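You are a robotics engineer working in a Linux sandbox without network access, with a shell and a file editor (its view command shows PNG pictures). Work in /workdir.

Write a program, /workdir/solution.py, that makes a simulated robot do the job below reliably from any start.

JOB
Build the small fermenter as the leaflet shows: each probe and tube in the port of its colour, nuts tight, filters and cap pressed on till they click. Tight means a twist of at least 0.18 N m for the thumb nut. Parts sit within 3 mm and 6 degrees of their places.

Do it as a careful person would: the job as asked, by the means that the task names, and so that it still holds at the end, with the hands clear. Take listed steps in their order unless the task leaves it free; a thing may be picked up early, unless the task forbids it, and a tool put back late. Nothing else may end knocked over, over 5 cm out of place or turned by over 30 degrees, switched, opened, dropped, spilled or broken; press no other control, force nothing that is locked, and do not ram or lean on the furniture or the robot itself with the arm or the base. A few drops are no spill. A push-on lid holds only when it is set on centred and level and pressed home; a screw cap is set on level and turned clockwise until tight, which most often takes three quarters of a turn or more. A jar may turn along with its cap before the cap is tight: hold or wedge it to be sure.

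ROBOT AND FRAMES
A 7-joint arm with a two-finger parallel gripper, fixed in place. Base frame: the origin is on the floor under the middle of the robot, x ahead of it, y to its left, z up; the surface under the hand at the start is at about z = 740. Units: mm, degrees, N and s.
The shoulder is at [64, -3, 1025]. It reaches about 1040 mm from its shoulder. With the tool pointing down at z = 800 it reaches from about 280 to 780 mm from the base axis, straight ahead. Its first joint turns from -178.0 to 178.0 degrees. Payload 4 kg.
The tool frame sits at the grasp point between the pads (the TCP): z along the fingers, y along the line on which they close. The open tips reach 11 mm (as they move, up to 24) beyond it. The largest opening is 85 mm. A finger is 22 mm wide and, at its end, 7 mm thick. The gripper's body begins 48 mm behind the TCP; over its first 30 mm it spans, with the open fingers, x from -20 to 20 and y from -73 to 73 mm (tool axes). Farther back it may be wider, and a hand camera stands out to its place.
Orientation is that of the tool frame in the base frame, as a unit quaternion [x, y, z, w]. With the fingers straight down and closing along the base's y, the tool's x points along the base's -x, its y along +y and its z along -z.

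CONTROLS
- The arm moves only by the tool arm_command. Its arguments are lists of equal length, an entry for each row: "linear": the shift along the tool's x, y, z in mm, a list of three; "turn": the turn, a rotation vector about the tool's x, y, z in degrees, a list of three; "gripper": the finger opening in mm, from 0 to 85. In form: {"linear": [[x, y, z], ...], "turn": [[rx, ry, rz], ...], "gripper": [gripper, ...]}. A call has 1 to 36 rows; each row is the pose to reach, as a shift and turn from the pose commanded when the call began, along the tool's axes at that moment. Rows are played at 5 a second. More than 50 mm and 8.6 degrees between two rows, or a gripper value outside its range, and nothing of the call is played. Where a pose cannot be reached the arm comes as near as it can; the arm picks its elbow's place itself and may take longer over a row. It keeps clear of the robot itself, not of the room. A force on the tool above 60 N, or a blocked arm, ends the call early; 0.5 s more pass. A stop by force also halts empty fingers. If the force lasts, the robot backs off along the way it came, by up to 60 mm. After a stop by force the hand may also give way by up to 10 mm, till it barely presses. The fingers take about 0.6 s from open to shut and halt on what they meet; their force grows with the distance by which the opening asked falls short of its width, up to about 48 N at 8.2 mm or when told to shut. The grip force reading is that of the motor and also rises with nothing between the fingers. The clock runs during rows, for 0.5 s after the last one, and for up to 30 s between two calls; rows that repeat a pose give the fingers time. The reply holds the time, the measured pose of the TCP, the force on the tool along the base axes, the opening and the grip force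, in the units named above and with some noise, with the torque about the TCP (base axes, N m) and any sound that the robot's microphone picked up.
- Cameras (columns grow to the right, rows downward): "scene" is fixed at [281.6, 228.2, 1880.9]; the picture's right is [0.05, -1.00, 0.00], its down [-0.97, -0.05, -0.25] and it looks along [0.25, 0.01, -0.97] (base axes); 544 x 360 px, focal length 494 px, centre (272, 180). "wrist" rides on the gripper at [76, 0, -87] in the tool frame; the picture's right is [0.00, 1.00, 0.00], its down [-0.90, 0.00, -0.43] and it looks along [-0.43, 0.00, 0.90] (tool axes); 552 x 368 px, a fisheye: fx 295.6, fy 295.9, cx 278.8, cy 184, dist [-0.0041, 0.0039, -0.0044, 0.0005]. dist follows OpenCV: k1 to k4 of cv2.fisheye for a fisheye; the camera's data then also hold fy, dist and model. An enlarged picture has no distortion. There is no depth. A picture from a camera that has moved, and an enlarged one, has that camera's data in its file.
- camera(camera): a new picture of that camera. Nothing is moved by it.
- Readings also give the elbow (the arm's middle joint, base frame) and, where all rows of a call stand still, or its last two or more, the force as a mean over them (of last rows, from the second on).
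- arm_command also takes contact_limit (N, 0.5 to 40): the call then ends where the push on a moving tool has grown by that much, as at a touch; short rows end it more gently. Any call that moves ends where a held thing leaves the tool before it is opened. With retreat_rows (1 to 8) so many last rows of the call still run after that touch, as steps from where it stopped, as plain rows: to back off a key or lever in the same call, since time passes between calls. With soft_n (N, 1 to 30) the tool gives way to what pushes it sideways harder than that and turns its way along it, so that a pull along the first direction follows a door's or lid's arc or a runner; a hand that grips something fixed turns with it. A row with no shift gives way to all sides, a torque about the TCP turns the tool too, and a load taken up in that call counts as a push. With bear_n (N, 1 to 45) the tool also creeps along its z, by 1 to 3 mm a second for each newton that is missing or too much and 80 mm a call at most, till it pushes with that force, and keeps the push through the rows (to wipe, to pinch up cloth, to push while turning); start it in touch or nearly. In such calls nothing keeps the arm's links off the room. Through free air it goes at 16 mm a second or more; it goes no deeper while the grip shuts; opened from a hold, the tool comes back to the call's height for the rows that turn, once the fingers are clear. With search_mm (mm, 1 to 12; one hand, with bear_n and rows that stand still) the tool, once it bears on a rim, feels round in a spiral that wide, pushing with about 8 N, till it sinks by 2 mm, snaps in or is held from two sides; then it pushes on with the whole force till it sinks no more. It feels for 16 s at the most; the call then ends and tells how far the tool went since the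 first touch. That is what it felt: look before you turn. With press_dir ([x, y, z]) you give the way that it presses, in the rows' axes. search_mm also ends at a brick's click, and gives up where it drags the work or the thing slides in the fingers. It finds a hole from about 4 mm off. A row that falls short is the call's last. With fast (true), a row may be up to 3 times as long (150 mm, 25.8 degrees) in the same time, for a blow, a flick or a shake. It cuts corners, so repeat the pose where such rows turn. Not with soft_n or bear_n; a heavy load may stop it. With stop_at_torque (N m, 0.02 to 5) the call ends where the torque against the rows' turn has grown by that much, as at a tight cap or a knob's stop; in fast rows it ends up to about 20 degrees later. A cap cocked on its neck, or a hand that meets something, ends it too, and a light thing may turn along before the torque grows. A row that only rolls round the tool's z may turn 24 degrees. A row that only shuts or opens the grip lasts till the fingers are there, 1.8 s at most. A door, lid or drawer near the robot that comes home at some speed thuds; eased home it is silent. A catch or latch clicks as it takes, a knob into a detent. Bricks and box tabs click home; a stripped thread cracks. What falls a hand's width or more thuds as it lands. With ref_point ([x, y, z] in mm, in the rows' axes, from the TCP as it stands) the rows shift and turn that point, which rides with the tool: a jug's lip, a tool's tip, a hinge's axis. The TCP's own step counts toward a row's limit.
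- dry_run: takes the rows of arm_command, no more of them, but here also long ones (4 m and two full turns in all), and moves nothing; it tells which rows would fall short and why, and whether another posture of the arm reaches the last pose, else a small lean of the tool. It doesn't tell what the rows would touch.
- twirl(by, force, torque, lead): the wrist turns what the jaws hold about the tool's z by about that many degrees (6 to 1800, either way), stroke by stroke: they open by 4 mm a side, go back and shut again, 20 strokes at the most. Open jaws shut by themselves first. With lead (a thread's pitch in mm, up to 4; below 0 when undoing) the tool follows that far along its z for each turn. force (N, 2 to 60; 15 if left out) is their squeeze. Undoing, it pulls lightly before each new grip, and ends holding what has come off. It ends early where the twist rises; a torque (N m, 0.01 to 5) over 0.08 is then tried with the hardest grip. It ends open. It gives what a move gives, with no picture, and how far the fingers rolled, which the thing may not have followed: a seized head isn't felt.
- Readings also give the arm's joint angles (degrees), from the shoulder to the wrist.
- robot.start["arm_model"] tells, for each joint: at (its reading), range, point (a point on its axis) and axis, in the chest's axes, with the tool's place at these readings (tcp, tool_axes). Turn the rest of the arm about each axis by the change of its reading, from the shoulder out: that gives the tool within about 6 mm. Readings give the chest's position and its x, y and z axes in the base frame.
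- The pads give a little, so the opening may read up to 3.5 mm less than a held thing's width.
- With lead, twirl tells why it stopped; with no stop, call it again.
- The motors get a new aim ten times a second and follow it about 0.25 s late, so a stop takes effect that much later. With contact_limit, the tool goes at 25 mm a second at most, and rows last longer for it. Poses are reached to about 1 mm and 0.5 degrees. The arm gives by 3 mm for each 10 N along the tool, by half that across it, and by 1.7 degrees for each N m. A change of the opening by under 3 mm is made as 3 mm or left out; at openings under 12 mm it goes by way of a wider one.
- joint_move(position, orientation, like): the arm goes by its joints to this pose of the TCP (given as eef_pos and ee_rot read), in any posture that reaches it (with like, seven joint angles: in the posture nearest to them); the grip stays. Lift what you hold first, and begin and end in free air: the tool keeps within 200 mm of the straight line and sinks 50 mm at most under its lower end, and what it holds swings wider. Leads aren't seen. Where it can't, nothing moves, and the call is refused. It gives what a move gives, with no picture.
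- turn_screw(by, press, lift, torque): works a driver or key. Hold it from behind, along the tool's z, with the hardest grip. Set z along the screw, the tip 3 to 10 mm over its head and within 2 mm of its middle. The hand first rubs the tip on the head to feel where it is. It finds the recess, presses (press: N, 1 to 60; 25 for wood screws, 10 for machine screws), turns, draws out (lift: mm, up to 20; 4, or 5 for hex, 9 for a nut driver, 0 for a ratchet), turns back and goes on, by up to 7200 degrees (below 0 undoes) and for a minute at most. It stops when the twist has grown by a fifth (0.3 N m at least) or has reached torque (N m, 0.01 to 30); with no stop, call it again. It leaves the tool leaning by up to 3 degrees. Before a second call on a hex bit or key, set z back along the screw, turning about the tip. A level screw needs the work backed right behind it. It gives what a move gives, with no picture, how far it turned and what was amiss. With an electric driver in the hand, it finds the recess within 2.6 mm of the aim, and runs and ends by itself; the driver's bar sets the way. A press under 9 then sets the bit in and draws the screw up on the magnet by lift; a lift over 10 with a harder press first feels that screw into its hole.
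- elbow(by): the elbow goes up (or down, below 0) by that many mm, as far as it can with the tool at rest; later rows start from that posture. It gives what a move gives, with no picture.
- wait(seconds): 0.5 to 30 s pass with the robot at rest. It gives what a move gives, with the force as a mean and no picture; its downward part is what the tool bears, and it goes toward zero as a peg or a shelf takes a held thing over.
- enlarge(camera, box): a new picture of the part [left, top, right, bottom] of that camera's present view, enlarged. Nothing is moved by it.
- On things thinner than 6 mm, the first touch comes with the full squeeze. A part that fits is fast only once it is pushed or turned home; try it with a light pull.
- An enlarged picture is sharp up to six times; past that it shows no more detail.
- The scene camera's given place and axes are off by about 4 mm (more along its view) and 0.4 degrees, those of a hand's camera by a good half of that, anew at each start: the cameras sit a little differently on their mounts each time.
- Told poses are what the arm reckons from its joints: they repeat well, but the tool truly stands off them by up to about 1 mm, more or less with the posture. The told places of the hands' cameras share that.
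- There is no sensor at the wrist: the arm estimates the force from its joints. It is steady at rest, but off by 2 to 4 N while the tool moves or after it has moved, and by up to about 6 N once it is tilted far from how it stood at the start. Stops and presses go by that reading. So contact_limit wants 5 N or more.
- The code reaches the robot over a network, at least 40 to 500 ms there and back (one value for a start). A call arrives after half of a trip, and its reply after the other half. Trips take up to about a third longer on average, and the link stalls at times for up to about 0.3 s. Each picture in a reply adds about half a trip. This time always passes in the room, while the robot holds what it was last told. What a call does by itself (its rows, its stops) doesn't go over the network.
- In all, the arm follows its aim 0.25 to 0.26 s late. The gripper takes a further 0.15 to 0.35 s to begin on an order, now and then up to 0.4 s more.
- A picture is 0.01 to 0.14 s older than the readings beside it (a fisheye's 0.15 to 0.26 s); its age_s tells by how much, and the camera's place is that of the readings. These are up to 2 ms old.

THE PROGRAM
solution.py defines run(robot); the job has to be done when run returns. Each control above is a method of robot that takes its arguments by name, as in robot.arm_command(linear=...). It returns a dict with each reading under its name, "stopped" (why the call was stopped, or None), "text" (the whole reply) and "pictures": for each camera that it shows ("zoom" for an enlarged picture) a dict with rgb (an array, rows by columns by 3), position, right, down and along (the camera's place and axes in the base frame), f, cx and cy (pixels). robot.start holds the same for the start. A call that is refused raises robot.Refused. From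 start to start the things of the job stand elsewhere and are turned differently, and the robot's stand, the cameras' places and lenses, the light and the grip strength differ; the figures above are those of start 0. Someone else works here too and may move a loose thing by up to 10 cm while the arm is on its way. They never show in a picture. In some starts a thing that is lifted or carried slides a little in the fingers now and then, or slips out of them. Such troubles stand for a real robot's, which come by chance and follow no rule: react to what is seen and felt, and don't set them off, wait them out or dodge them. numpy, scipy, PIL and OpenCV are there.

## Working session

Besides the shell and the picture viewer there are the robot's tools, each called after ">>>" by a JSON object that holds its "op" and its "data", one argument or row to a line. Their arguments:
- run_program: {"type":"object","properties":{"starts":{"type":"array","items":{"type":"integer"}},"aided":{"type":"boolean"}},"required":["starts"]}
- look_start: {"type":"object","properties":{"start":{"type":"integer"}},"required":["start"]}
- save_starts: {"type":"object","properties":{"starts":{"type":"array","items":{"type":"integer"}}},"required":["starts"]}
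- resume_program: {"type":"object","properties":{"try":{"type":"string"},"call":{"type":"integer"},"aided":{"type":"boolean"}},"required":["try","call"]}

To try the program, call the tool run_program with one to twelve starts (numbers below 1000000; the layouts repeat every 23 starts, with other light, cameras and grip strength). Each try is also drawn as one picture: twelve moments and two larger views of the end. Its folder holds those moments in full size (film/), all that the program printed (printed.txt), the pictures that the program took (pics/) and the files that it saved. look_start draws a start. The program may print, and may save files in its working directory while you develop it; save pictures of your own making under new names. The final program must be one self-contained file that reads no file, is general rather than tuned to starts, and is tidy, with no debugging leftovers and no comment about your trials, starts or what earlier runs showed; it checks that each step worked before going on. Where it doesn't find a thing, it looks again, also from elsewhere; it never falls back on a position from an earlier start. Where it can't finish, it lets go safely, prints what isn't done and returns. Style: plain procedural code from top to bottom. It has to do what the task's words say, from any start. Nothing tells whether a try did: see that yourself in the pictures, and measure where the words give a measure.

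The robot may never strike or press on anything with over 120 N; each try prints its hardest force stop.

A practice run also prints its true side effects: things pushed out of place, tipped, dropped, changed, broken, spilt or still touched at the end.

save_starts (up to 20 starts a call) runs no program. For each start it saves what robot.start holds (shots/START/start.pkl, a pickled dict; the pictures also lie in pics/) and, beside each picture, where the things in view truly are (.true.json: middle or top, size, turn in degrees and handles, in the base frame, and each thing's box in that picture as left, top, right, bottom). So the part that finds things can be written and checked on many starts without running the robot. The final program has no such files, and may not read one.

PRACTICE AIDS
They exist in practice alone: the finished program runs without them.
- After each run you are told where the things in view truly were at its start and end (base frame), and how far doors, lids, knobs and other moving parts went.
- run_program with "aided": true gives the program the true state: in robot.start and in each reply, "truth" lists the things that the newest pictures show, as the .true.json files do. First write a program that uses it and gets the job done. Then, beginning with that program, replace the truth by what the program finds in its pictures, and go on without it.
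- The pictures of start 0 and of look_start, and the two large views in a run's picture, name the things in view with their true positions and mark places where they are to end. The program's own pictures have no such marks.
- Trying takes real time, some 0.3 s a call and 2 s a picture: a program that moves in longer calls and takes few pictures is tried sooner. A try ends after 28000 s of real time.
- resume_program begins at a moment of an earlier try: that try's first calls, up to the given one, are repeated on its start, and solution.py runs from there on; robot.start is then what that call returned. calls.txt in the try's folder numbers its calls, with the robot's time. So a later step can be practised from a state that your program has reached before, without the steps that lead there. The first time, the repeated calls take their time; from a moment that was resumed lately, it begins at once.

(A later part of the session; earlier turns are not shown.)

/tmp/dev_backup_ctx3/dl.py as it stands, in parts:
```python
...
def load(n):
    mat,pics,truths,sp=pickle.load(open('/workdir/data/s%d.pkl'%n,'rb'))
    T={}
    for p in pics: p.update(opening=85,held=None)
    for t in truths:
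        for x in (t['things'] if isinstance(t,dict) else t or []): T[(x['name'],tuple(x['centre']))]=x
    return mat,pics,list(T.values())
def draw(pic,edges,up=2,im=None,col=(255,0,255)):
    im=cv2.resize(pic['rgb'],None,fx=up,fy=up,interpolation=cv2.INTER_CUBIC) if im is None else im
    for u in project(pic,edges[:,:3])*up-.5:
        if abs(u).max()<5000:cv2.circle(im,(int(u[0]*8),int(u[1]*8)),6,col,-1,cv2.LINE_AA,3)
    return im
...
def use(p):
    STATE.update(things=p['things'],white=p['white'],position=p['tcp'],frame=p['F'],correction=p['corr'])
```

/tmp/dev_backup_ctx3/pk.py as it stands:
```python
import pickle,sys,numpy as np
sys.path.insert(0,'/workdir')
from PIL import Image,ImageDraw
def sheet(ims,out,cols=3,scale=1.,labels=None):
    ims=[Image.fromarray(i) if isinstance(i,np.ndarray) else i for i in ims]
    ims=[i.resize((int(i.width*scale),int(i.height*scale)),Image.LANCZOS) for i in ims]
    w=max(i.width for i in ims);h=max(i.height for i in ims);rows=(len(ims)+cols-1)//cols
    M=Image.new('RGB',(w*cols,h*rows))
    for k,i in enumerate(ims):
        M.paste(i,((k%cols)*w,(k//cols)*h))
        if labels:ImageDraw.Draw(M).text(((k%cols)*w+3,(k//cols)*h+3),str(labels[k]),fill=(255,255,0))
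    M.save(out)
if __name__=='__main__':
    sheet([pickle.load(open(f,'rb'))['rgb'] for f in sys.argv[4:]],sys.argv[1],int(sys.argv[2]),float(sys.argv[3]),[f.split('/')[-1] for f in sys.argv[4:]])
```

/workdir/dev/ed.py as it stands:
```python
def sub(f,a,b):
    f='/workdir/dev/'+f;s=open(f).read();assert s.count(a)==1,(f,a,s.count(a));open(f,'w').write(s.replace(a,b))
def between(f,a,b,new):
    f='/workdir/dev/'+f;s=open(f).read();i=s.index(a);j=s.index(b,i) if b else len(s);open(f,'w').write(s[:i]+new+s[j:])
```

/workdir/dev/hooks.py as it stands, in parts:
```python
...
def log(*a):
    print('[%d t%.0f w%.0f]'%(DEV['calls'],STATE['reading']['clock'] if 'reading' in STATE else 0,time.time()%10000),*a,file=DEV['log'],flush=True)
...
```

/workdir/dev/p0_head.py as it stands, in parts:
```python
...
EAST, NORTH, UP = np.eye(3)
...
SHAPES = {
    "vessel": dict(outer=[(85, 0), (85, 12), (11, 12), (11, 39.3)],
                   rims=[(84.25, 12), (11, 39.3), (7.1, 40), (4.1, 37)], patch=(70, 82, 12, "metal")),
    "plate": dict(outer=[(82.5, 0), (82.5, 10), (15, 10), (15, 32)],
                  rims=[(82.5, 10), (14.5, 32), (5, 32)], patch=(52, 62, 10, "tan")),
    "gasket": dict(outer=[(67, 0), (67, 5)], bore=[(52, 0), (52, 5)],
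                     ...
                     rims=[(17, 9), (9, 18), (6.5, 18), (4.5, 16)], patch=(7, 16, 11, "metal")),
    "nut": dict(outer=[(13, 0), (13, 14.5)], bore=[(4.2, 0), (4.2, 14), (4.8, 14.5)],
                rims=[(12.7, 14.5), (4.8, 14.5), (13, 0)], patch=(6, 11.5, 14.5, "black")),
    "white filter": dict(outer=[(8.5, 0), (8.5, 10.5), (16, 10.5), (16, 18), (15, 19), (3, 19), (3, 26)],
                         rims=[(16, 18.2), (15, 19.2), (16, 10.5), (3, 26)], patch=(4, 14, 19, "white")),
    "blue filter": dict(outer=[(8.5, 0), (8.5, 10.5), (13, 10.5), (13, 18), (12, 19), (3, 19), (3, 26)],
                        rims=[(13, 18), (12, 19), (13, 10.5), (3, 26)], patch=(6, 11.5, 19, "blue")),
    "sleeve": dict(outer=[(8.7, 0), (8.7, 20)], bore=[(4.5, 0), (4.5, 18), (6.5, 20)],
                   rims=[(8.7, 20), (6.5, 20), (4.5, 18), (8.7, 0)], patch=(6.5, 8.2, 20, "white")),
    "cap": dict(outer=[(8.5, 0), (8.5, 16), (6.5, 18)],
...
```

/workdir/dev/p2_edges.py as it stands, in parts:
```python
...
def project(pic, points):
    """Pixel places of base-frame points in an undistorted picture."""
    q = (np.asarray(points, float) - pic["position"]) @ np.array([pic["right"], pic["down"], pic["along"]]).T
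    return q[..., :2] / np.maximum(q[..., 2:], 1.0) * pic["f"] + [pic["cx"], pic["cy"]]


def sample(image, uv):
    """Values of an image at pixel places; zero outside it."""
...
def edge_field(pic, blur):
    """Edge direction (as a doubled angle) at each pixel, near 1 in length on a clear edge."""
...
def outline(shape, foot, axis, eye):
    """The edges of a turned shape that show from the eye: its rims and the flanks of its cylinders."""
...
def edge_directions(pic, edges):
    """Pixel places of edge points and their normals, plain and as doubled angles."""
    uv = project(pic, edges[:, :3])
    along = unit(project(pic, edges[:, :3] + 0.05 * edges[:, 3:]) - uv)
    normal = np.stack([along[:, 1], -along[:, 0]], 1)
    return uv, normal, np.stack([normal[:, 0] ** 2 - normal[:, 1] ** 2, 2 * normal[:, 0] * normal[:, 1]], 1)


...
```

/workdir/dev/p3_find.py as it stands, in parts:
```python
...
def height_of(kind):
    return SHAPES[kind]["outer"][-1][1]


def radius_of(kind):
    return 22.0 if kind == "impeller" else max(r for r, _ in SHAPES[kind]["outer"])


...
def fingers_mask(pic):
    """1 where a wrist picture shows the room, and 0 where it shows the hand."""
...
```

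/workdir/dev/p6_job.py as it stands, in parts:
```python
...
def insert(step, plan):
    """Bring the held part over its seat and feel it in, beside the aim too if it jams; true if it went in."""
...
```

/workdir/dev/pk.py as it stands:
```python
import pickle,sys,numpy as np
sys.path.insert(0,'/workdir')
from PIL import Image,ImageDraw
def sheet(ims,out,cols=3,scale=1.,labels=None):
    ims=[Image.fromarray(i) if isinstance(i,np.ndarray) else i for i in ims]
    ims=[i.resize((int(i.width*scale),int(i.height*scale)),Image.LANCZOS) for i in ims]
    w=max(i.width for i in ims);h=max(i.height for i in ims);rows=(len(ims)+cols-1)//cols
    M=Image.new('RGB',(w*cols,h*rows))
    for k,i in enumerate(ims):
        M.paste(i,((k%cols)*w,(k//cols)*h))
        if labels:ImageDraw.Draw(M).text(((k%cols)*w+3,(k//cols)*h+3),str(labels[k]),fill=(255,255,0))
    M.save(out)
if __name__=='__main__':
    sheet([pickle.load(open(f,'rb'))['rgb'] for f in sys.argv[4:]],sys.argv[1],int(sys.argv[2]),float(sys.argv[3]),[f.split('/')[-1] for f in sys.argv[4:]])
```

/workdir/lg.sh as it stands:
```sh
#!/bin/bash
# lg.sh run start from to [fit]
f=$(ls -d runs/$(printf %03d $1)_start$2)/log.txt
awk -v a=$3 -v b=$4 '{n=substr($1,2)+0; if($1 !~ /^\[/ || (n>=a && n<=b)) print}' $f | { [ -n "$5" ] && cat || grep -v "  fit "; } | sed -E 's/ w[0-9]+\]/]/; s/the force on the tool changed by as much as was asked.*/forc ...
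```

```bash
cd /workdir; ./lg.sh 26 17 186 225 fit; ./lg.sh 26 15 186 222 fit
```

```text
[187 t370] fit f187_072 [586.9 150.11 740. ] d [0.39 0.4 0. ] tilt [0. 0.] yaw 179.8 s 0.56
[187 t370] resight -> True
[188 t370] fit f188_073 [586.98 150.21 850. ] d [0.08 0.1 0. ] tilt [0. 0.] yaw 179.7 s 0.61
[188 t370] in_place plate -> True
[188 t370] confirm plate -> True
[188 t370] == checkpoint 05
[188 t370] ==== step 6 nut
[188 t370] plan_grip nut -> {'cost': 0.2, 'lean': 0.0, 'offset': (0, 0), 'take': 40.0, 'give': 20.0, 'fall': 0.0}
[193 t378] fit f193_074 [444.76 333.84 740. ] d [-2.14 0.06 0. ] tilt [0. 0.] yaw 0.0 s 0.47
[195 t380] {'cl': 8.0} pos [444.3 333.4 766.3] F [-1.2, 0.7, -0.2] M [-0.16, -0.2, 0.2] op 40.4 
[198 t386] take nut -> True
[202 t392] fit f202_075 [540.2 95.01 898.5 ] d [-0.66 -0.05 0.37] tilt [-0.88 -0.17] yaw -20.2 s 0.57
[202 t392] fit f202_076 [540.27 95.01 898.56] d [0.06 0. 0.07] tilt [-1.01 -0.12] yaw -20.2 s 0.57
[202 t392] check_load -> (True, array([-0.14, -0.21, 26.53]), array([ -0.83, -0.1 , -57.29]))
[203 t392] fit f203_077 [587.51 149.46 740. ] d [ 0.62 -0.65 0. ] tilt [0. 0.] yaw 179.9 s 0.65
[203 t392] resight -> True
[205 t395] {'cl': 9.0} pos [541.1 94.3 900.3] F [-0.8, 1.7, 0.0] M [-0.32, -0.15, 0.22] op 25.2 stopped in row 6: force
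[208 t400] fit f208_078 [541.14 94.84 898.8 ] d [0.02 0.03 0.15] tilt [-0.35 -0.04] yaw -20.3 s 0.58
[208 t400] fit f208_079 [541.12 94.84 898.76] d [-0.02 -0.01 -0.04] tilt [-0.37 -0.06] yaw -20.3 s 0.58
[208 t400] check_load -> (True, array([-0.11, -0.23, 26.38]), array([ -1.08, -0.05, -57.29]))
[209 t400] fit f209_080 [587.21 149.72 740. ] d [-0.31 0.26 0. ] tilt [0. 0.] yaw 179.9 s 0.64
[209 t400] resight -> True
[211 t403] {'cl': 14.0} pos [542. 94.6 900.9] F [-1.3, 1.7, -1.3] M [-0.27, -0.18, 0.14] op 25.2 stopped in row 7: force
[214 t408] {'cl': 14.0} pos [542.6 94.4 901.4] F [-0.9, 3.2, -0.5] M [-0.54, -0.11, 0.08] op 25.2 stopped in row 5: force
[217 t412] {'cl': 14.0} pos [540.3 93.9 893.7] F [-2.0, -0.5, 8.9] M [-0.33, -0.06, 0.17] op 25.2 
[217 t414] insert -> True
[220 t418] fit f220_081 [587.25 149.6 740. ] d [ 0.04 -0.12 0. ] tilt [0. 0.] yaw 179.8 s 0.67
[220 t418] resight -> True
[221 t418] fit f221_082 [539.38 93.95 867. ] d [-1.35 -0.69 0. ] tilt [0. 0.] yaw -20.3 s 0.51
[221 t418] in_place nut -> True
[221 t418] confirm nut -> True
[221 t418] plan_strokes nut -> (0, 151.13742742972613, 265)
[187 t344] fit f187_072 [586. 14.62 740. ] d [0.35 0.1 0. ] tilt [0. 0.] yaw 174.8 s 0.61
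[187 t344] resight -> True
[188 t344] fit f188_073 [586.12 14.63 850. ] d [0.13 0.01 0. ] tilt [0. 0.] yaw 174.9 s 0.68
[188 t344] in_place plate -> True
[188 t344] confirm plate -> True
[188 t344] == checkpoint 05
[188 t344] ==== step 6 nut
[188 t344] plan_grip nut -> {'cost': 0.2, 'lean': 0.0, 'offset': (0, 0), 'take': 50.0, 'give': 10.0, 'fall': 0.0}
[193 t353] fit f193_074 [349.11 384.42 740. ] d [-1.55 -5.39 0. ] tilt [0. 0.] yaw 0.0 s 0.61
[195 t354] {'cl': 8.0} pos [348.8 384. 767.2] F [-1.7, -0.1, 0.5] M [-0.1, -0.27, -0.3] op 40.0 
[198 t360] take nut -> True
[202 t366] fit f202_075 [535.15 -36.55 898.37] d [ 0.05 -0.32 0.49] tilt [-1.02 -0.1 ] yaw -40.0 s 0.61
[202 t366] fit f202_076 [535.29 -36.57 898.52] d [ 0.13 -0.02 0.15] tilt [-1.16 -0.03] yaw -40.0 s 0.61
[202 t366] check_load -> (True, array([ 0.37, 0.32, 26.91]), array([ -0.93, -0.09, -57.29]))
[203 t366] fit f203_077 [586.36 14.9 740. ] d [0.37 0.28 0. ] tilt [0. 0.] yaw 174.9 s 0.65
[203 t366] resight -> True
[205 t369] {'cl': 9.0} pos [535.7 -35.8 902. ] F [-0.6, -2.2, 2.4] M [0.3, 0.1, -0.32] op 25.1 stopped in row 6: force
[208 t373] fit f208_078 [535.81 -35.9 898.07] d [ 0.06 -0.05 0.04] tilt [-0.06 0.15] yaw -40.0 s 0.59
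[208 t373] fit f208_079 [535.81 -35.89 898.08] d [-0. 0. 0.01] tilt [-0.06 0.12] yaw -40.0 s 0.60
[208 t373] check_load -> (True, array([ 0.42, 0.38, 26.87]), array([ -0.97, -0.13, -57.29]))
[209 t373] fit f209_080 [586.14 14.99 740. ] d [-0.22 0.1 0. ] tilt [0. 0.] yaw 174.9 s 0.65
[209 t373] resight -> True
[211 t376] {'cl': 14.0} pos [535.2 -35.8 901.5] F [-0.7, -1.1, 2.0] M [0.14, -0.05, -0.11] op 25.1 stopped in row 6: force
[214 t380] {'cl': 14.0} pos [536.2 -36. 902.2] F [-0.2, 0.4, 0.4] M [-0.14, 0.13, -0.21] op 25.1 stopped in row 5: force
[217 t383] {'cl': 14.0} pos [533.7 -36.1 894.7] F [-1.8, -0.6, 11.1] M [0.08, 0.32, -0.2] op 25.1 
[217 t385] insert -> True
[220 t388] fit f220_081 [586.07 14.72 740. ] d [-0.07 -0.27 0. ] tilt [0. 0.] yaw 174.8 s 0.67
[220 t388] resight -> True
[221 t388] fit f221_082 [533.8 -36.47 867. ] d [-1.22 -0.42 0. ] tilt [0. 0.] yaw -40.1 s 0.53
[221 t388] in_place nut -> True
[221 t388] confirm nut -> True
[221 t388] plan_strokes nut -> (0, 135.6598239517745, 265)
```

```bash
cd /workdir; cat > dev/a1.py <<'E'
import re,glob,pickle,numpy as np,sys
np.set_printoptions(suppress=True,precision=2,linewidth=200)
rows={}
for d in sorted(glob.glob('runs/02[46]_*')):
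    L=open(d+'/log.txt').read().split('\n');step=None
    for i,l in enumerate(L):
        m=re.search(r'==== step (\d+) (.*)',l)
        if m: step=int(m.group(1));first=True
        if 'in_place' in l and 'True' in l and first:
            first=False
            m=re.search(r'fit f(\d+)_\d+ \[(.*?)\] d \[(.*?)\]',L[i-1])
            n=int(m.group(1));f=np.array(m.group(2).split(),float);dd=np.array(m.group(3).split(),float)
            p=pickle.load(open(d+'/q%03d.pkl'%n,'rb'))
            v=[t for t in p['things'] if t['kind']=='vessel'][0]
            rad=(f-dd-v['foot'])[:2];r=np.linalg.norm(rad);rad=rad/max(r,1e-6)
            look=(f-p['position']);h=look[:2]/np.linalg.norm(look[:2])
            el=np.degrees(np.arctan2(-look[2],np.linalg.norm(look[:2])))
            rows.setdefault(step,[]).append([dd[0],dd[1],dd[:2]@rad,np.cross(np.r_[rad,0],dd)[2],dd[:2]@h,np.cross(np.r_[h,0],dd)[2],el])
for s,r in sorted(rows.items()):
    r=np.array(r);print(s,len(r),'mean dx dy rad tan look side el',r.mean(0),'sd',r.std(0))
E
python dev/a1.py
```

```text
0 18 mean dx dy rad tan look side el [-0.1   0.11 -0.13 -0.07  0.08 -0.13 75.53] sd [0.31 0.13 0.24 0.25 0.32 0.12 1.01]
1 18 mean dx dy rad tan look side el [-0.08 -0.03  0.04  0.01  0.09  0.01 67.77] sd [0.1  0.06 0.12 0.07 0.11 0.03 3.02]
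2 18 mean dx dy rad tan look side el [-0.22  0.34 -0.09  0.13  0.17 -0.38 68.25] sd [0.36 0.35 0.45 0.44 0.36 0.34 4.83]
3 18 mean dx dy rad tan look side el [-0.06 -0.01 -0.05 -0.    0.06 -0.   67.36] sd [0.02 0.02 0.03 0.04 0.03 0.02 1.76]
4 17 mean dx dy rad tan look side el [ 0.05  0.32  0.32 -0.01 -0.51 -0.08 59.84] sd [0.74 0.93 0.96 0.7  0.82 0.76 7.28]
5 18 mean dx dy rad tan look side el [ 0.02 -0.   -0.01  0.01 -0.05  0.01 70.99] sd [0.12 0.08 0.12 0.08 0.09 0.09 4.01]
6 18 mean dx dy rad tan look side el [-0.66 -0.12  0.4  -0.45  0.69 -0.06 63.33] sd [0.69 0.49 0.66 0.61 0.65 0.52 3.96]
7 18 mean dx dy rad tan look side el [-0.69 -0.18 -0.53  0.32  0.72 -0.01 65.1 ] sd [0.52 0.52 0.63 0.52 0.55 0.47 3.88]
8 18 mean dx dy rad tan look side el [-0.56 -0.12  0.46  0.25  0.62  0.1  70.59] sd [0.59 0.44 0.52 0.58 0.53 0.45 7.89]
9 18 mean dx dy rad tan look side el [ 0.1  -0.27 -0.14  0.11  0.15  0.33 74.5 ] sd [0.63 0.49 0.5  0.66 0.54 0.54 6.8 ]
10 18 mean dx dy rad tan look side el [-0.52 -0.05 -0.37 -0.19  0.33  0.02 72.58] sd [0.66 0.6  0.44 0.84 0.58 0.79 6.24]
11 18 mean dx dy rad tan look side el [-0.25 -0.26  0.37  0.28  0.26 -0.14 70.48] sd [0.73 0.95 0.72 0.92 0.75 0.96 5.33]
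12 18 mean dx dy rad tan look side el [ 0.08  0.03 -0.09 -0.21 -0.07 -0.04 73.42] sd [0.63 0.54 0.62 0.5  0.69 0.46 1.14]
13 18 mean dx dy rad tan look side el [ 0.53 -0.04 -0.13  0.33 -0.45  0.16 74.51] sd [0.47 0.63 0.73 0.49 0.63 0.51 1.4 ]
14 18 mean dx dy rad tan look side el [ 0.38 -0.26 -0.46 -0.01 -0.58  0.05 73.36] sd [0.69 0.67 0.7  0.66 0.54 0.71 6.32]
15 17 mean dx dy rad tan look side el [ 0.41  0.07  0.1  -0.13 -0.15  0.08 77.81] sd [0.35 0.41 0.45 0.48 0.36 0.55 6.55]
16 17 mean dx dy rad tan look side el [-0.19  0.24  0.07 -0.4  -0.24 -0.27 64.49] sd [0.4  0.71 0.68 0.37 0.61 0.51 3.6 ]
17 17 mean dx dy rad tan look side el [ 0.23  0.08  0.08 -0.02  0.04 -0.07 70.45] sd [0.44 0.36 0.44 0.43 0.47 0.4  7.14]
18 16 mean dx dy rad tan look side el [-0.16  0.16  0.27  0.12  0.19  0.07 70.73] sd [0.54 0.44 0.48 0.46 0.52 0.47 5.5 ]
```

```bash
cd /workdir; cat > dev/a2.py <<'E'
exec(open('/workdir/dev/dl.py').read())
def Q(run,s,n):
    p=pickle.load(open('/workdir/runs/%03d_start%d/q%03d.pkl'%(run,s,n),'rb'));p['rgb']=cv2.imdecode(p['rgb'],1);return p
ims=[]
for s,n,foot in ((17,221,[539.38,93.95,867]),(17,202,[540.27,95.01,898.56]),(15,221,[533.8,-36.47,867]),(15,202,[535.29,-36.57,898.52])):
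    p=Q(26,s,n);use(p)
    e=outline(SHAPES['nut'],np.array(foot),UP,p['position'])
    c=project(p,np.array(foot)+7*UP).astype(int)
    im=draw(p,e,2)
    ims.append(im[max(0,2*c[1]-330):2*c[1]+330,max(0,2*c[0]-330):2*c[0]+330])
H=max(i.shape[0] for i in ims);W=max(i.shape[1] for i in ims)
M=np.zeros((2*H,2*W,3),np.uint8)
for k,i in enumerate(ims): M[k//2*H:k//2*H+i.shape[0],k%2*W:k%2*W+i.shape[1]]=i
cv2.imwrite('v.png',M[...,::-1])
E
python dev/a2.py
cat >> dev/dl.py <<'E'
def Q(run,s,n):
    p=pickle.load(open('/workdir/runs/%03d_start%d/q%03d.pkl'%(run,s,n),'rb'));p['rgb']=cv2.imdecode(p['rgb'],1);return p
def tile(ims,cols=2,name='/workdir/v.png',scale=1):
    H=max(i.shape[0] for i in ims);W=max(i.shape[1] for i in ims)
    M=np.zeros((-(-len(ims)//cols)*H,cols*W,3),np.uint8)
    for k,i in enumerate(ims): M[k//cols*H:k//cols*H+i.shape[0],k%cols*W:k%cols*W+i.shape[1]]=i
    cv2.imwrite(name,cv2.resize(M[...,::-1],None,fx=scale,fy=scale,interpolation=cv2.INTER_AREA))
E
```

```text
(no output)
```

View /workdir/v.png

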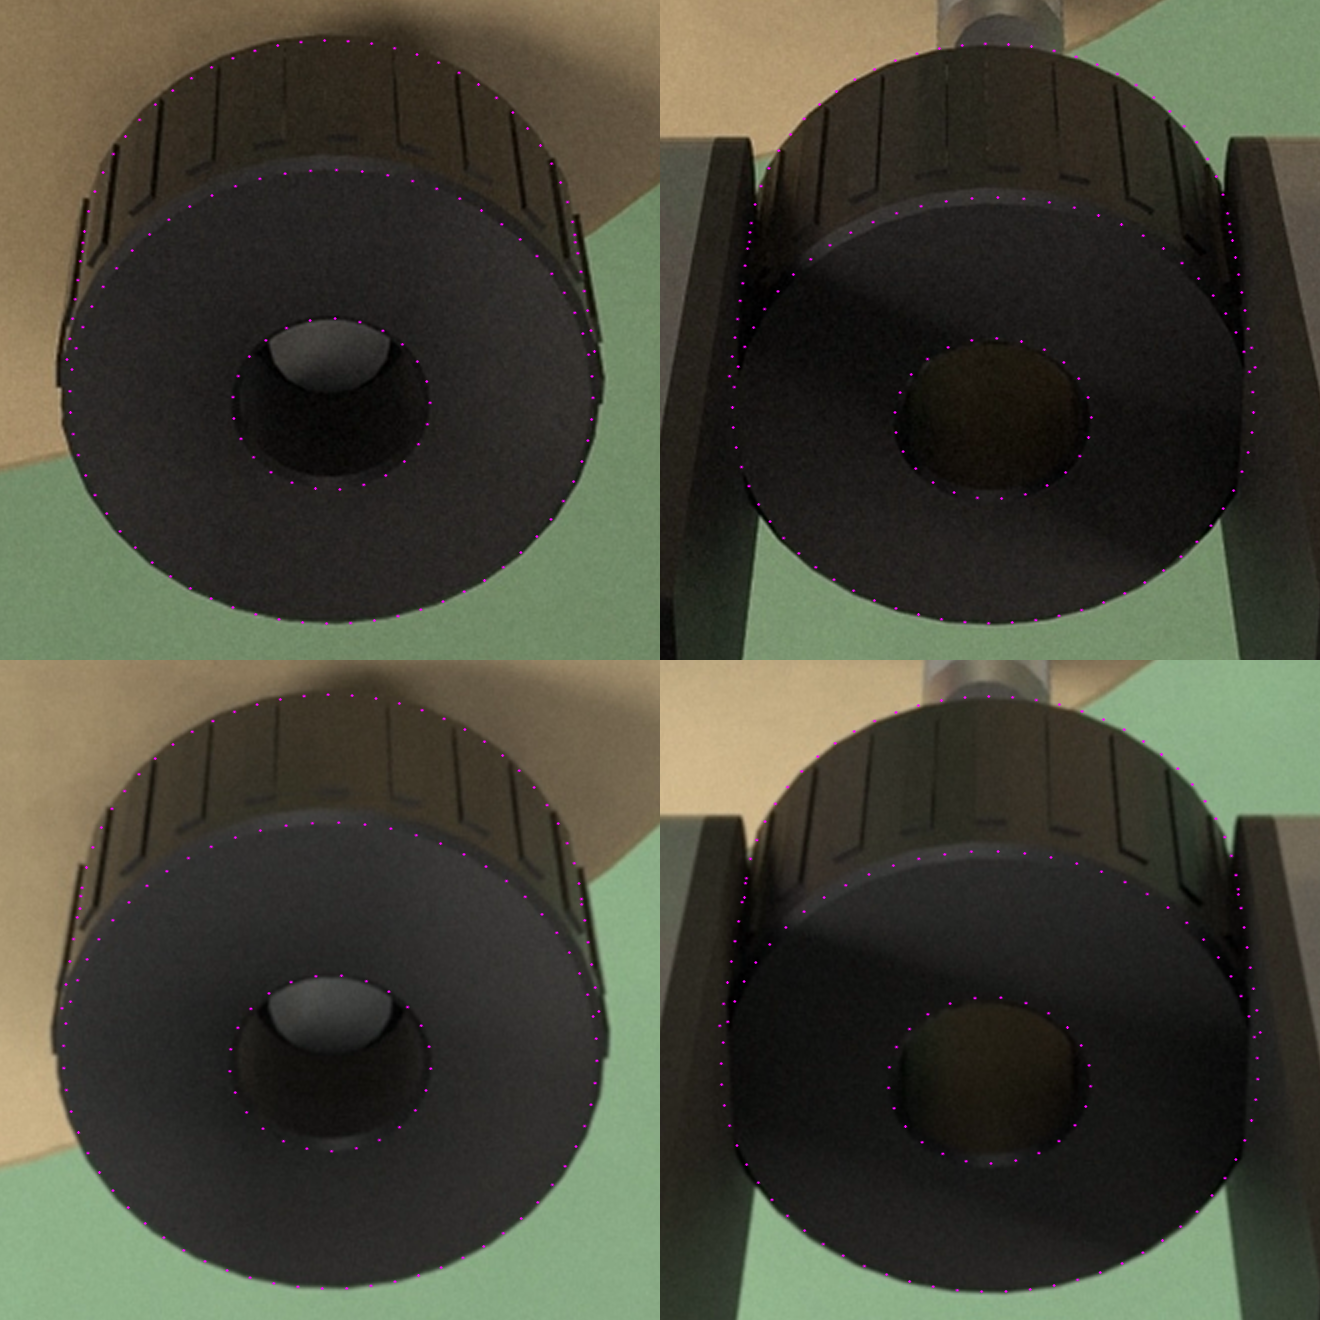

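```bash
cd /workdir; grep -h "calibrate" runs/02[46]_*/log.txt | sed 's/.*array(//' ; cat > dev/a3.py <<'E'
import re,glob,pickle,numpy as np,sys
np.set_printoptions(suppress=True,precision=2,linewidth=200)
rows={}
for d in sorted(glob.glob('runs/02[46]_*')):
    L=open(d+'/log.txt').read().split('\n');step=None
    for i,l in enumerate(L):
        m=re.search(r'==== step (\d+) (.*)',l)
        if m: step=int(m.group(1));first=True
        m=re.search(r"'lean': ([-\d.]+)",l)
        if m: lean=float(m.group(1))
        if 'check_load' in l and first:
            first=False
            m=re.search(r'fit f(\d+)_\d+ \[(.*?)\] d \[(.*?)\] tilt \[(.*?)\].* s (.*)',L[i-2])
            n=int(m.group(1));dd=np.array(m.group(3).split(),float);t=np.array(m.group(4).split(),float)
            p=pickle.load(open(d+'/q%03d.pkl'%n,'rb'));F=p['F'];h=F[:2,0]/np.linalg.norm(F[:2,0]);s=np.array([-h[1],h[0]])
            if abs(lean)<11: rows.setdefault(step,[]).append([dd[:2]@h,dd[:2]@s,dd[2],t@h,t@s,float(m.group(5))])
for s,r in sorted(rows.items()):
    r=np.array(r);print(s,len(r),'median d toward cam, side, z, tilt, tilt side, s',np.median(r,0),'sd',r.std(0))
E
python dev/a3.py
```

```text
[ 1.58,  0.62,  2.46,  0.16, -0.09, -0.02])) 39.7s
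[ 0.36,  2.69, -3.84,  0.13, -0.32, -0.02])) 38.1s
[-0.53, -0.19,  0.82, -0.31, -0.32, -0.19])) 37.5s
[-0.43, -2.68,  3.33, -0.05, -0.06,  0.  ])) 42.0s
[ 2.96, -0.79,  0.92,  0.04, -0.11,  0.  ])) 40.9s
[ 1.13, -2.71,  1.32, -0.03, -0.16,  0.06])) 38.3s
[-1.06, -0.6 , -1.81,  0.07,  0.01, -0.23])) 53.6s
[ 2.37,  0.31,  8.49, -0.07, -0.2 , -0.07])) 51.5s
[ 1.14,  0.4 , -2.35, -0.15, -0.07, -0.02])) 53.3s
[ 0.03,  0.79,  1.88,  0.04, -0.16,  0.04])) 56.4s
[ 1.21,  1.63,  4.49, -0.14, -0.05, -0.01])) 50.0s
[-0.14,  1.1 ,  1.25,  0.1 , -0.14,  0.14])) 51.1s
[-1.29,  0.76,  1.31, -0.08,  0.06,  0.03])) 55.7s
[ 2.16, -1.44, -3.7 , -0.3 ,  0.02,  0.13])) 49.2s
[-0.46, -0.84,  1.01,  0.02,  0.07,  0.02])) 63.5s
[ 0.94,  0.03, -1.57, -0.27,  0.25, -0.21])) 54.0s
[-1.17,  1.24,  0.2 , -0.05, -0.2 , -0.03])) 52.9s
[ 0.05, -0.56, -1.7 ,  0.06,  0.26,  0.07])) 53.0s
0 18 median d toward cam, side, z, tilt, tilt side, s [-0.26 -0.04 -0.15  0.03 -0.12  0.58] sd [1.6  0.34 0.1  0.65 0.16 0.02]
1 17 median d toward cam, side, z, tilt, tilt side, s [-0.29  0.03  0.02  0.41 -0.07  0.41] sd [0.46 0.28 0.19 0.32 0.28 0.09]
2 16 median d toward cam, side, z, tilt, tilt side, s [-0.17  0.03 -0.41 -0.82 -0.1   0.48] sd [0.56 0.27 0.4  0.46 0.23 0.09]
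3 18 median d toward cam, side, z, tilt, tilt side, s [-0.62  0.07  0.    0.72  0.04  0.44] sd [0.48 0.31 0.2  0.31 0.45 0.03]
4 18 median d toward cam, side, z, tilt, tilt side, s [-0.32 -0.24 -0.07  0.47 -0.12  0.76] sd [0.7  0.76 0.27 0.19 0.18 0.03]
5 14 median d toward cam, side, z, tilt, tilt side, s [-0.11 -0.03  0.16 -0.14 -0.07  0.76] sd [0.56 0.32 0.22 0.25 0.19 0.03]
6 16 median d toward cam, side, z, tilt, tilt side, s [-0.05 -0.06  0.17 -0.91  0.04  0.63] sd [0.5  0.3  0.34 0.16 0.18 0.04]
7 16 median d toward cam, side, z, tilt, tilt side, s [-0.07 -0.08  0.15 -0.88  0.11  0.61] sd [0.38 0.29 0.25 0.49 0.3  0.06]
8 9 median d toward cam, side, z, tilt, tilt side, s [ 0.15 -0.17  0.1  -0.87 -0.08  0.63] sd [0.46 0.3  0.13 0.14 0.2  0.03]
9 4 median d toward cam, side, z, tilt, tilt side, s [-0.32  0.11 -0.18 -0.03 -0.    0.6 ] sd [0.6  0.4  0.12 0.24 0.17 0.03]
10 5 median d toward cam, side, z, tilt, tilt side, s [-0.36 -0.28 -0.3  -0.09  0.03  0.62] sd [0.22 0.18 0.23 0.15 0.14 0.03]
11 4 median d toward cam, side, z, tilt, tilt side, s [-0.53 -0.02 -0.17 -0.25 -0.08  0.64] sd [0.36 0.45 0.25 0.25 0.39 0.03]
12 18 median d toward cam, side, z, tilt, tilt side, s [ 1.16 -0.23 -0.05 -1.26  0.07  0.52] sd [0.72 0.72 0.15 0.55 0.5  0.04]
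13 17 median d toward cam, side, z, tilt, tilt side, s [-0.42 -0.22 -0.2   0.   -0.08  0.56] sd [0.46 0.63 0.17 0.19 0.32 0.04]
14 8 median d toward cam, side, z, tilt, tilt side, s [ 0.69 -0.09 -0.2  -0.5  -0.01  0.58] sd [1.33 0.7  0.1  0.5  0.41 0.01]
15 8 median d toward cam, side, z, tilt, tilt side, s [-0.09 -0.12  0.14 -0.06 -0.03  0.55] sd [0.46 0.28 0.32 0.15 0.21 0.04]
16 16 median d toward cam, side, z, tilt, tilt side, s [-0.18 -0.05  0.09 -0.02 -0.14  0.61] sd [0.54 0.26 0.23 0.13 0.31 0.1 ]
17 13 median d toward cam, side, z, tilt, tilt side, s [-0.33  0.05 -0.06  0.33  0.02  0.55] sd [0.56 0.24 0.23 0.19 0.2  0.13]
18 13 median d toward cam, side, z, tilt, tilt side, s [-0.47  0.1  -0.13  0.33  0.04  0.66] sd [0.46 0.27 0.51 0.16 0.17 0.02]
```

```bash
cd /workdir; cat > dev/a4.py <<'E'
exec(open('/workdir/dev/dl.py').read())
import re
kind=sys.argv[1]
P=[]
for d in sorted(glob.glob('runs/02[46]_*')):
    L=open(d+'/log.txt').read().split('\n')
    for i,l in enumerate(L):
        if 'take %s -> True'%kind in l:
            j=i
            while ' fit ' not in L[j]: j-=1
            m=re.search(r'fit f(\d+)_\d+ \[(.*?)\] d \[(.*?)\]',L[j])
            p=pickle.load(open(d+'/q%03d.pkl'%int(m.group(1)),'rb'));p['rgb']=cv2.imdecode(p['rgb'],1)
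            P.append((p,np.array(m.group(2).split(),float)))
print(len(P))
H=height_of(kind);R=radius_of(kind)
rs=np.arange(1,R+2,0.1);zs=np.arange(-2,H+3,0.2)
A=np.zeros((len(zs),len(rs)));N=A.copy()
t=np.linspace(0,2*np.pi,72,endpoint=False)
for p,f in P[:40]:
    fld=edge_field(p,1.0);room=fingers_mask(p)
    for i,z in enumerate(zs):
        e=np.concatenate([f+np.stack([rs[:,None]*np.cos(t),rs[:,None]*np.sin(t),z+0*rs[:,None]*t],-1),np.broadcast_to(np.stack([-np.sin(t),np.cos(t),0*t],-1),(len(rs),72,3))],-1).reshape(-1,6)
        uv,_,dd=edge_directions(p,e)
        A[i]+=((sample(fld,uv)*dd).sum(1)*sample(room,uv)).reshape(len(rs),72).mean(1)
A/=min(40,len(P))
from scipy.ndimage import maximum_filter
pk=np.argwhere((A==maximum_filter(A,(5,5)))&(A>0.15))
for i,j in sorted(pk,key=lambda k:-A[tuple(k)])[:10]: print('r %.1f z %.1f a %.2f'%(rs[j],zs[i],A[i,j]))
print(SHAPES[kind]['rims'], [ (t['name'],t['size']) for t in P[0][0]['truth'] or []])
E
for k in nut cap "blue filter" "white filter" sleeve; do echo $k; python dev/a4.py "$k"; done
```

```text
nut
58
r 4.8 z 14.4 a 0.66
r 13.1 z 13.8 a 0.64
r 4.4 z 14.0 a 0.63
r 12.7 z 14.6 a 0.57
r 13.0 z -0.6 a 0.31
r 14.4 z 3.2 a 0.25
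r 3.6 z 16.6 a 0.23
r 14.3 z 11.8 a 0.19
r 14.9 z 10.8 a 0.19
r 14.9 z 7.8 a 0.18
[(12.7, 14.5), (4.8, 14.5), (13, 0)] [('fermenter vessel', [170.0, 170.0, 136.0]), ('stirrer shaft', [8.0, 8.0, 134.0]), ('impeller', [44.0, 39.0, 18.0]), ('impeller', [44.0, 39.0, 18.0]), ('spacer sleeve', [18.0, 17.0, 20.0]), ('gasket ring', [134.0, 134.0, 5.0]), ('head plate', [165.0, 165.0, 32.0]), ('air sparger', [18.0, 18.0, 131.0]), ('harvest tube', [18.0, 18.0, 116.0]), ('acidity probe', [18.0, 18.0, 112.0]), ('oxygen probe', [18.0, 18.0, 112.0]), ('temperature probe', [18.0, 18.0, 112.0]), ('exhaust condenser', [23.0, 23.0, 95.0]), ('stirrer motor', [38.0, 38.0, 72.0]), ('thumb nut', [26.0, 26.0, 15.0]), ('thumb nut', [26.0, 26.0, 15.0])]
cap
17
r 8.5 z 16.0 a 0.77
r 6.5 z 18.0 a 0.65
r 8.4 z -0.2 a 0.38
r 8.6 z 10.0 a 0.31
r 9.5 z 13.0 a 0.25
r 8.6 z 12.8 a 0.17
r 5.7 z 20.6 a 0.17
[(8.5, 16), (6.5, 18), (8.5, 0.5)] [('fermenter vessel', [170.0, 170.0, 136.0]), ('stirrer shaft', [8.0, 8.0, 134.0]), ('impeller', [44.0, 39.0, 18.0]), ('impeller', [44.0, 39.0, 18.0]), ('spacer sleeve', [18.0, 17.0, 20.0]), ('gasket ring', [134.0, 134.0, 5.0]), ('head plate', [165.0, 165.0, 32.0]), ('air sparger', [18.0, 18.0, 131.0]), ('harvest tube', [18.0, 18.0, 116.0]), ('acidity probe', [18.0, 18.0, 112.0]), ('oxygen probe', [18.0, 18.0, 112.0]), ('temperature probe', [18.0, 18.0, 112.0]), ('exhaust condenser', [23.0, 23.0, 95.0]), ('stirrer motor', [38.0, 38.0, 72.0]), ('thumb nut', [26.0, 26.0, 15.0]), ('thumb nut', [26.0, 26.0, 15.0])]
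blue filter
17
r 13.0 z 18.0 a 0.83
r 3.1 z 26.0 a 0.80
r 12.0 z 19.0 a 0.64
r 3.1 z 19.4 a 0.64
r 2.7 z 18.6 a 0.51
r 2.5 z 26.4 a 0.46
r 2.6 z 27.0 a 0.46
r 13.1 z 11.2 a 0.43
r 14.2 z 14.6 a 0.35
r 14.3 z 15.2 a 0.35
[(13, 18), (12, 19), (13, 10.5), (3, 26)] [('fermenter vessel', [170.0, 170.0, 136.0]), ('stirrer shaft', [8.0, 8.0, 134.0]), ('impeller', [44.0, 39.0, 18.0]), ('impeller', [44.0, 39.0, 18.0]), ('spacer sleeve', [18.0, 17.0, 20.0]), ('gasket ring', [134.0, 134.0, 5.0]), ('head plate', [165.0, 165.0, 32.0]), ('air sparger', [18.0, 18.0, 131.0]), ('harvest tube', [18.0, 18.0, 116.0]), ('acidity probe', [18.0, 18.0, 112.0]), ('oxygen probe', [18.0, 18.0, 112.0]), ('temperature probe', [18.0, 18.0, 112.0]), ('exhaust condenser', [23.0, 23.0, 95.0]), ('stirrer motor', [38.0, 38.0, 72.0]), ('thumb nut', [26.0, 26.0, 15.0]), ('thumb nut', [26.0, 26.0, 15.0])]
white filter
17
r 16.0 z 18.2 a 0.78
r 2.5 z 26.6 a 0.58
r 3.0 z 26.2 a 0.51
r 15.0 z 19.2 a 0.50
r 3.1 z 19.4 a 0.42
r 2.8 z 18.6 a 0.40
r 16.1 z 11.2 a 0.40
r 17.5 z 15.4 a 0.28
r 4.6 z 22.8 a 0.27
r 2.7 z 20.2 a 0.27
[(16, 18.2), (15, 19.2), (16, 10.5), (3, 26)] [('fermenter vessel', [170.0, 170.0, 136.0]), ('stirrer shaft', [8.0, 8.0, 134.0]), ('impeller', [44.0, 39.0, 18.0]), ('impeller', [44.0, 39.0, 18.0]), ('spacer sleeve', [18.0, 17.0, 20.0]), ('gasket ring', [134.0, 134.0, 5.0]), ('head plate', [165.0, 165.0, 32.0]), ('air sparger', [18.0, 18.0, 131.0]), ('harvest tube', [18.0, 18.0, 116.0]), ('acidity probe', [18.0, 18.0, 112.0]), ('oxygen probe', [18.0, 18.0, 112.0]), ('temperature probe', [18.0, 18.0, 112.0]), ('exhaust condenser', [23.0, 23.0, 95.0]), ('stirrer motor', [38.0, 38.0, 72.0]), ('thumb nut', [26.0, 26.0, 15.0]), ('thumb nut', [26.0, 26.0, 15.0])]
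sleeve
18
r 4.4 z 18.0 a 0.74
r 6.5 z 20.0 a 0.69
r 9.0 z 19.4 a 0.66
r 8.6 z 20.2 a 0.46
r 9.1 z 0.8 a 0.34
r 5.9 z 21.2 a 0.32
r 5.0 z 16.8 a 0.31
r 4.4 z 15.6 a 0.28
r 7.5 z 22.2 a 0.27
r 8.0 z 17.0 a 0.26
[(8.7, 20), (6.5, 20), (4.5, 18), (8.7, 0)] [('fermenter vessel', [170.0, 170.0, 136.0]), ('stirrer shaft', [8.0, 8.0, 134.0]), ('impeller', [44.0, 39.0, 18.0]), ('impeller', [44.0, 39.0, 18.0]), ('spacer sleeve', [18.0, 17.0, 20.0]), ('gasket ring', [134.0, 134.0, 5.0]), ('head plate', [165.0, 165.0, 32.0]), ('air sparger', [18.0, 18.0, 131.0]), ('harvest tube', [18.0, 18.0, 116.0]), ('acidity probe', [18.0, 18.0, 112.0]), ('oxygen probe', [18.0, 18.0, 112.0]), ('temperature probe', [18.0, 18.0, 112.0]), ('exhaust condenser', [23.0, 23.0, 95.0]), ('stirrer motor', [38.0, 38.0, 72.0]), ('thumb nut', [26.0, 26.0, 15.0]), ('thumb nut', [26.0, 26.0, 15.0])]
```

```bash
cd /workdir; python - <<'E'
import sys;sys.path.insert(0,'dev')
from ed import *
sub('p0_head.py','''dict(outer=[(13, 0), (13, 14.5)], bore=[(4.2, 0), (4.2, 14), (4.8, 14.5)],
                rims=[(12.7, 14.5), (4.8, 14.5), (13, 0)], patch=(6, 11.5, 14.5, "black")),''','''dict(outer=[(13, 0), (13, 14.5), (12.5, 15)], bore=[(4.4, 0), (4.4, 14.5), (4.9, 15)],
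                rims=[(13, 14.5), (12.55, 15), (4.85, 15), (4.4, 14.5), (13, 0)], patch=(6, 11.5, 15, "black")),''')
sub('p0_head.py','''dict(outer=[(8.7, 0), (8.7, 20)], bore=[(4.5, 0), (4.5, 18), (6.5, 20)],
                   rims=[(8.7, 20), (6.5, 20), (4.5, 18), (8.7, 0)],''','''dict(outer=[(9, 0), (9, 19.5), (8.5, 20)], bore=[(4.4, 0), (4.4, 18), (6.5, 20)],
                   rims=[(9, 19.5), (6.5, 20), (4.4, 18), (9, 0.5)],''')
sub('p0_head.py','''(8.5, 10.5), (16, 10.5), (16, 18), (15, 19), (3, 19), (3, 26)],
                         rims=[(16, 18.2), (15, 19.2), (16, 10.5), (3, 26)]''','''(8.5, 11), (16, 11), (16, 18), (15, 19), (3, 19), (3, 26)],
                         rims=[(16, 18), (15, 19), (16, 11), (3.1, 19), (3, 26)]''')
sub('p0_head.py','''(8.5, 10.5), (13, 10.5), (13, 18), (12, 19), (3, 19), (3, 26)],
                        rims=[(13, 18), (12, 19), (13, 10.5), (3, 26)]''','''(8.5, 11), (13, 11), (13, 18), (12, 19), (3, 19), (3, 26)],
                        rims=[(13, 18), (12, 19), (13, 11), (3.1, 19), (3, 26)]''')
sub('p0_head.py','(6.5, 18), (8.5, 0.5)]','(6.5, 18), (8.5, 0)]')
E
for k in motor condenser impeller; do echo $k; python dev/a4.py "$k" | cut -c1-150; done; ./lg.sh 26 10 300 330 fit; ./lg.sh 26 10 366 400 fit
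```

```text
motor
19
r 16.5 z 72.0 a 0.79
r 18.5 z 70.0 a 0.65
r 18.9 z 67.6 a 0.54
r 19.0 z 66.2 a 0.54
r 19.1 z 30.8 a 0.27
r 17.1 z 66.2 a 0.23
r 17.4 z 63.2 a 0.23
r 17.7 z 61.8 a 0.23
r 19.1 z 60.4 a 0.21
r 19.2 z 59.0 a 0.21
[(16.5, 72), (19, 66), (19, 24), (19, 0)] [('fermenter vessel', [170.0, 170.0, 136.0]), ('stirrer shaft', [8.0, 8.0, 134.0]), ('impeller', [44.0, 39.0
condenser
18
r 11.8 z 81.2 a 0.56
r 3.1 z 90.4 a 0.52
r 11.0 z 83.0 a 0.47
r 11.4 z 37.6 a 0.36
r 1.8 z 91.6 a 0.34
r 11.5 z 23.4 a 0.31
r 11.7 z 74.2 a 0.30
r 12.1 z 26.0 a 0.30
r 10.3 z 84.4 a 0.29
r 11.9 z 75.0 a 0.29
[(6, 2), (11.3, 29.5), (11.2, 39.2), (11.3, 77.5), (10.6, 86), (3, 94), (1.8, 95)] [('fermenter vessel', [170.0, 170.0, 136.0]), ('stirrer shaft', [8.
impeller
37
r 4.5 z 15.8 a 0.68
r 6.5 z 18.0 a 0.66
r 8.5 z 17.8 a 0.55
r 9.0 z 17.4 a 0.52
r 17.1 z 9.0 a 0.48
r 16.5 z 10.0 a 0.46
r 7.5 z 20.4 a 0.30
r 8.1 z 15.4 a 0.28
r 3.9 z 14.6 a 0.28
r 7.6 z 16.0 a 0.26
[(17, 9), (9, 18), (6.5, 18), (4.5, 16)] [('fermenter vessel', [170.0, 170.0, 136.0]), ('stirrer shaft', [8.0, 8.0, 134.0]), ('impeller', [44.0, 39.0,
[300 t605] fit f300_087 [681.35 94.03 740. ] d [ 0.11 -0.03 0. ] tilt [0. 0.] yaw -93.7 s 0.57
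[300 t605] resight -> True
[301 t605] fit f301_088 [732.87 44.25 860. ] d [-0.51 -0.01 0. ] tilt [0. 0.] yaw -160.3 s 0.63
[301 t605] in_place nut -> True
[301 t605] confirm nut -> True
[301 t605] == checkpoint 06
[301 t605] ==== step 7 nut
[301 t605] plan_grip nut -> {'cost': 0.3, 'lean': 0.0, 'offset': (0, 0), 'take': 50.0, 'give': 60.0, 'fall': 0.0}
[306 t614] fit f306_089 [401.01 439.34 740. ] d [-0.84 2.42 0. ] tilt [0. 0.] yaw 0.0 s 0.58
[308 t616] {'cl': 8.0} pos [401.4 438.7 766.8] F [2.9, -0.8, 1.1] M [0.16, 0.32, 0.03] op 40.3 
[311 t621] take nut -> True
[315 t628] fit f315_090 [686.63 165.76 898.33] d [ 0.23 -0.16 0.1 ] tilt [-0.79 -0.48] yaw 10.0 s 0.65
[315 t628] fit f315_091 [686.63 165.77 898.34] d [-0. 0.01 0.01] tilt [-0.74 -0.5 ] yaw 10.0 s 0.65
[315 t628] check_load -> (True, array([ 0.14, 0.28, 27.2 ]), array([ -0.75, -0.34, -57.29]))
[316 t628] fit f316_092 [681.62 94.2 740. ] d [0.27 0.17 0. ] tilt [0. 0.] yaw -93.7 s 0.51
[316 t628] resight -> True
[318 t631] {'cl': 9.0} pos [686.7 166.6 902.3] F [2.1, 1.4, -1.3] M [-0.2, 0.19, 0.06] op 25.6 stopped in row 6: force
[321 t636] fit f321_093 [686.34 165.94 896.33] d [-0.13 -0.14 0.02] tilt [0.45 0.76] yaw 10.1 s 0.65
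[321 t636] fit f321_094 [686.34 165.93 896.35] d [-0.01 -0.01 0.02] tilt [0.52 0.89] yaw 10.1 s 0.65
[321 t636] check_load -> (True, array([-0.05, 0.24, 27.18]), array([ 0.19, -0.29, -57.3 ]))
[322 t636] fit f322_095 [681.59 94.21 740. ] d [-0.04 0.01 0. ] tilt [0. 0.] yaw -93.5 s 0.51
[322 t636] resight -> True
[324 t639] {'cl': 14.0} pos [685.5 165.9 901.2] F [1.4, 0.4, -1.2] M [0.05, 0.21, 0.01] op 25.6 stopped in row 7: force
[327 t644] {'cl': 14.0} pos [686.9 165.8 902.1] F [-1.7, -0.6, 1.6] M [0.02, -0.04, 0.16] op 25.6 stopped in row 6: force
[330 t648] {'cl': 14.0} pos [684.8 166.1 900.8] F [-0.1, 1.0, 0.2] M [-0.03, -0.13, 0.08] op 25.6 stopped in row 6: force
[366 t698] {'cl': 14.0} pos [689.4 164.1 902.6] F [2.0, 1.5, -0.4] M [-0.08, 0.25, 0.09] op 25.3 stopped in row 6: force
[368 t703] insert -> False
[372 t710] fit f372_099 [401.74 439.56 761.99] d [-0.03 0.01 0.49] tilt [0.83 1.03] yaw 0.1 s 0.67
[372 t710] fit f372_100 [401.74 439.58 762.04] d [-0. 0.02 0.06] tilt [0.98 1.03] yaw 0.1 s 0.67
[372 t710] check_load -> (True, array([-0.67, 0.19, 26.74]), array([ 4.43, -0.14, -57.13]))
[374 t712] {'cl': 10.0} pos [400.1 438.9 767. ] F [2.4, -0.4, 0.3] M [0.03, 0.3, 0.07] op 25.3 
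[381 t726] fit f381_101 [682.31 94.36 740. ] d [0.77 0.9 0. ] tilt [0. 0.] yaw -93.6 s 0.67
[381 t726] resight -> True
[381 t726] find_assembly -> None
[381 t726] plan_grip nut -> {'cost': 0.3, 'lean': 0.0, 'offset': (0, 0), 'take': 50.0, 'give': 60.0, 'fall': 0.0}
[385 t735] fit f385_102 [401.23 439.95 740. ] d [0.22 0.61 0. ] tilt [0. 0.] yaw 0.1 s 0.58
[387 t736] {'cl': 8.0} pos [401.3 439.3 767.2] F [1.4, 0.9, -1.1] M [-0.05, 0.15, 0.12] op 40.3 
[390 t742] take nut -> True
[394 t750] fit f394_103 [686.63 166.34 900.14] d [-0.16 -0.67 1.75] tilt [-0.59 -0.7 ] yaw 10.0 s 0.63
[394 t750] fit f394_104 [686.78 166.68 900.73] d [0.15 0.34 0.59] tilt [-0.43 -0.79] yaw 10.0 s 0.66
[394 t750] check_load -> (True, array([-0.44, 0.21, 25.94]), array([ -0.74, -0.24, -57.29]))
[395 t750] fit f395_105 [681.57 93.59 740. ] d [-0.73 -0.77 0. ] tilt [0. 0.] yaw -93.7 s 0.51
[395 t750] resight -> True
[397 t753] {'cl': 9.0} pos [686.4 166.4 900.5] F [1.4, -0.2, 0.4] M [0.12, 0.19, 0.18] op 25.3 stopped in row 6: force
[400 t758] fit f400_106 [686.55 166.26 898.44] d [0.16 0.3 0.56] tilt [0.3 0.22] yaw 10.1 s 0.67
[400 t758] fit f400_107 [686.6 166.32 898.54] d [0.05 0.06 0.1 ] tilt [0.28 0.21] yaw 10.1 s 0.67
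[400 t758] check_load -> (True, array([-0.1 , 0.2 , 25.38]), array([ -0.57, -0.14, -57.3 ]))
```

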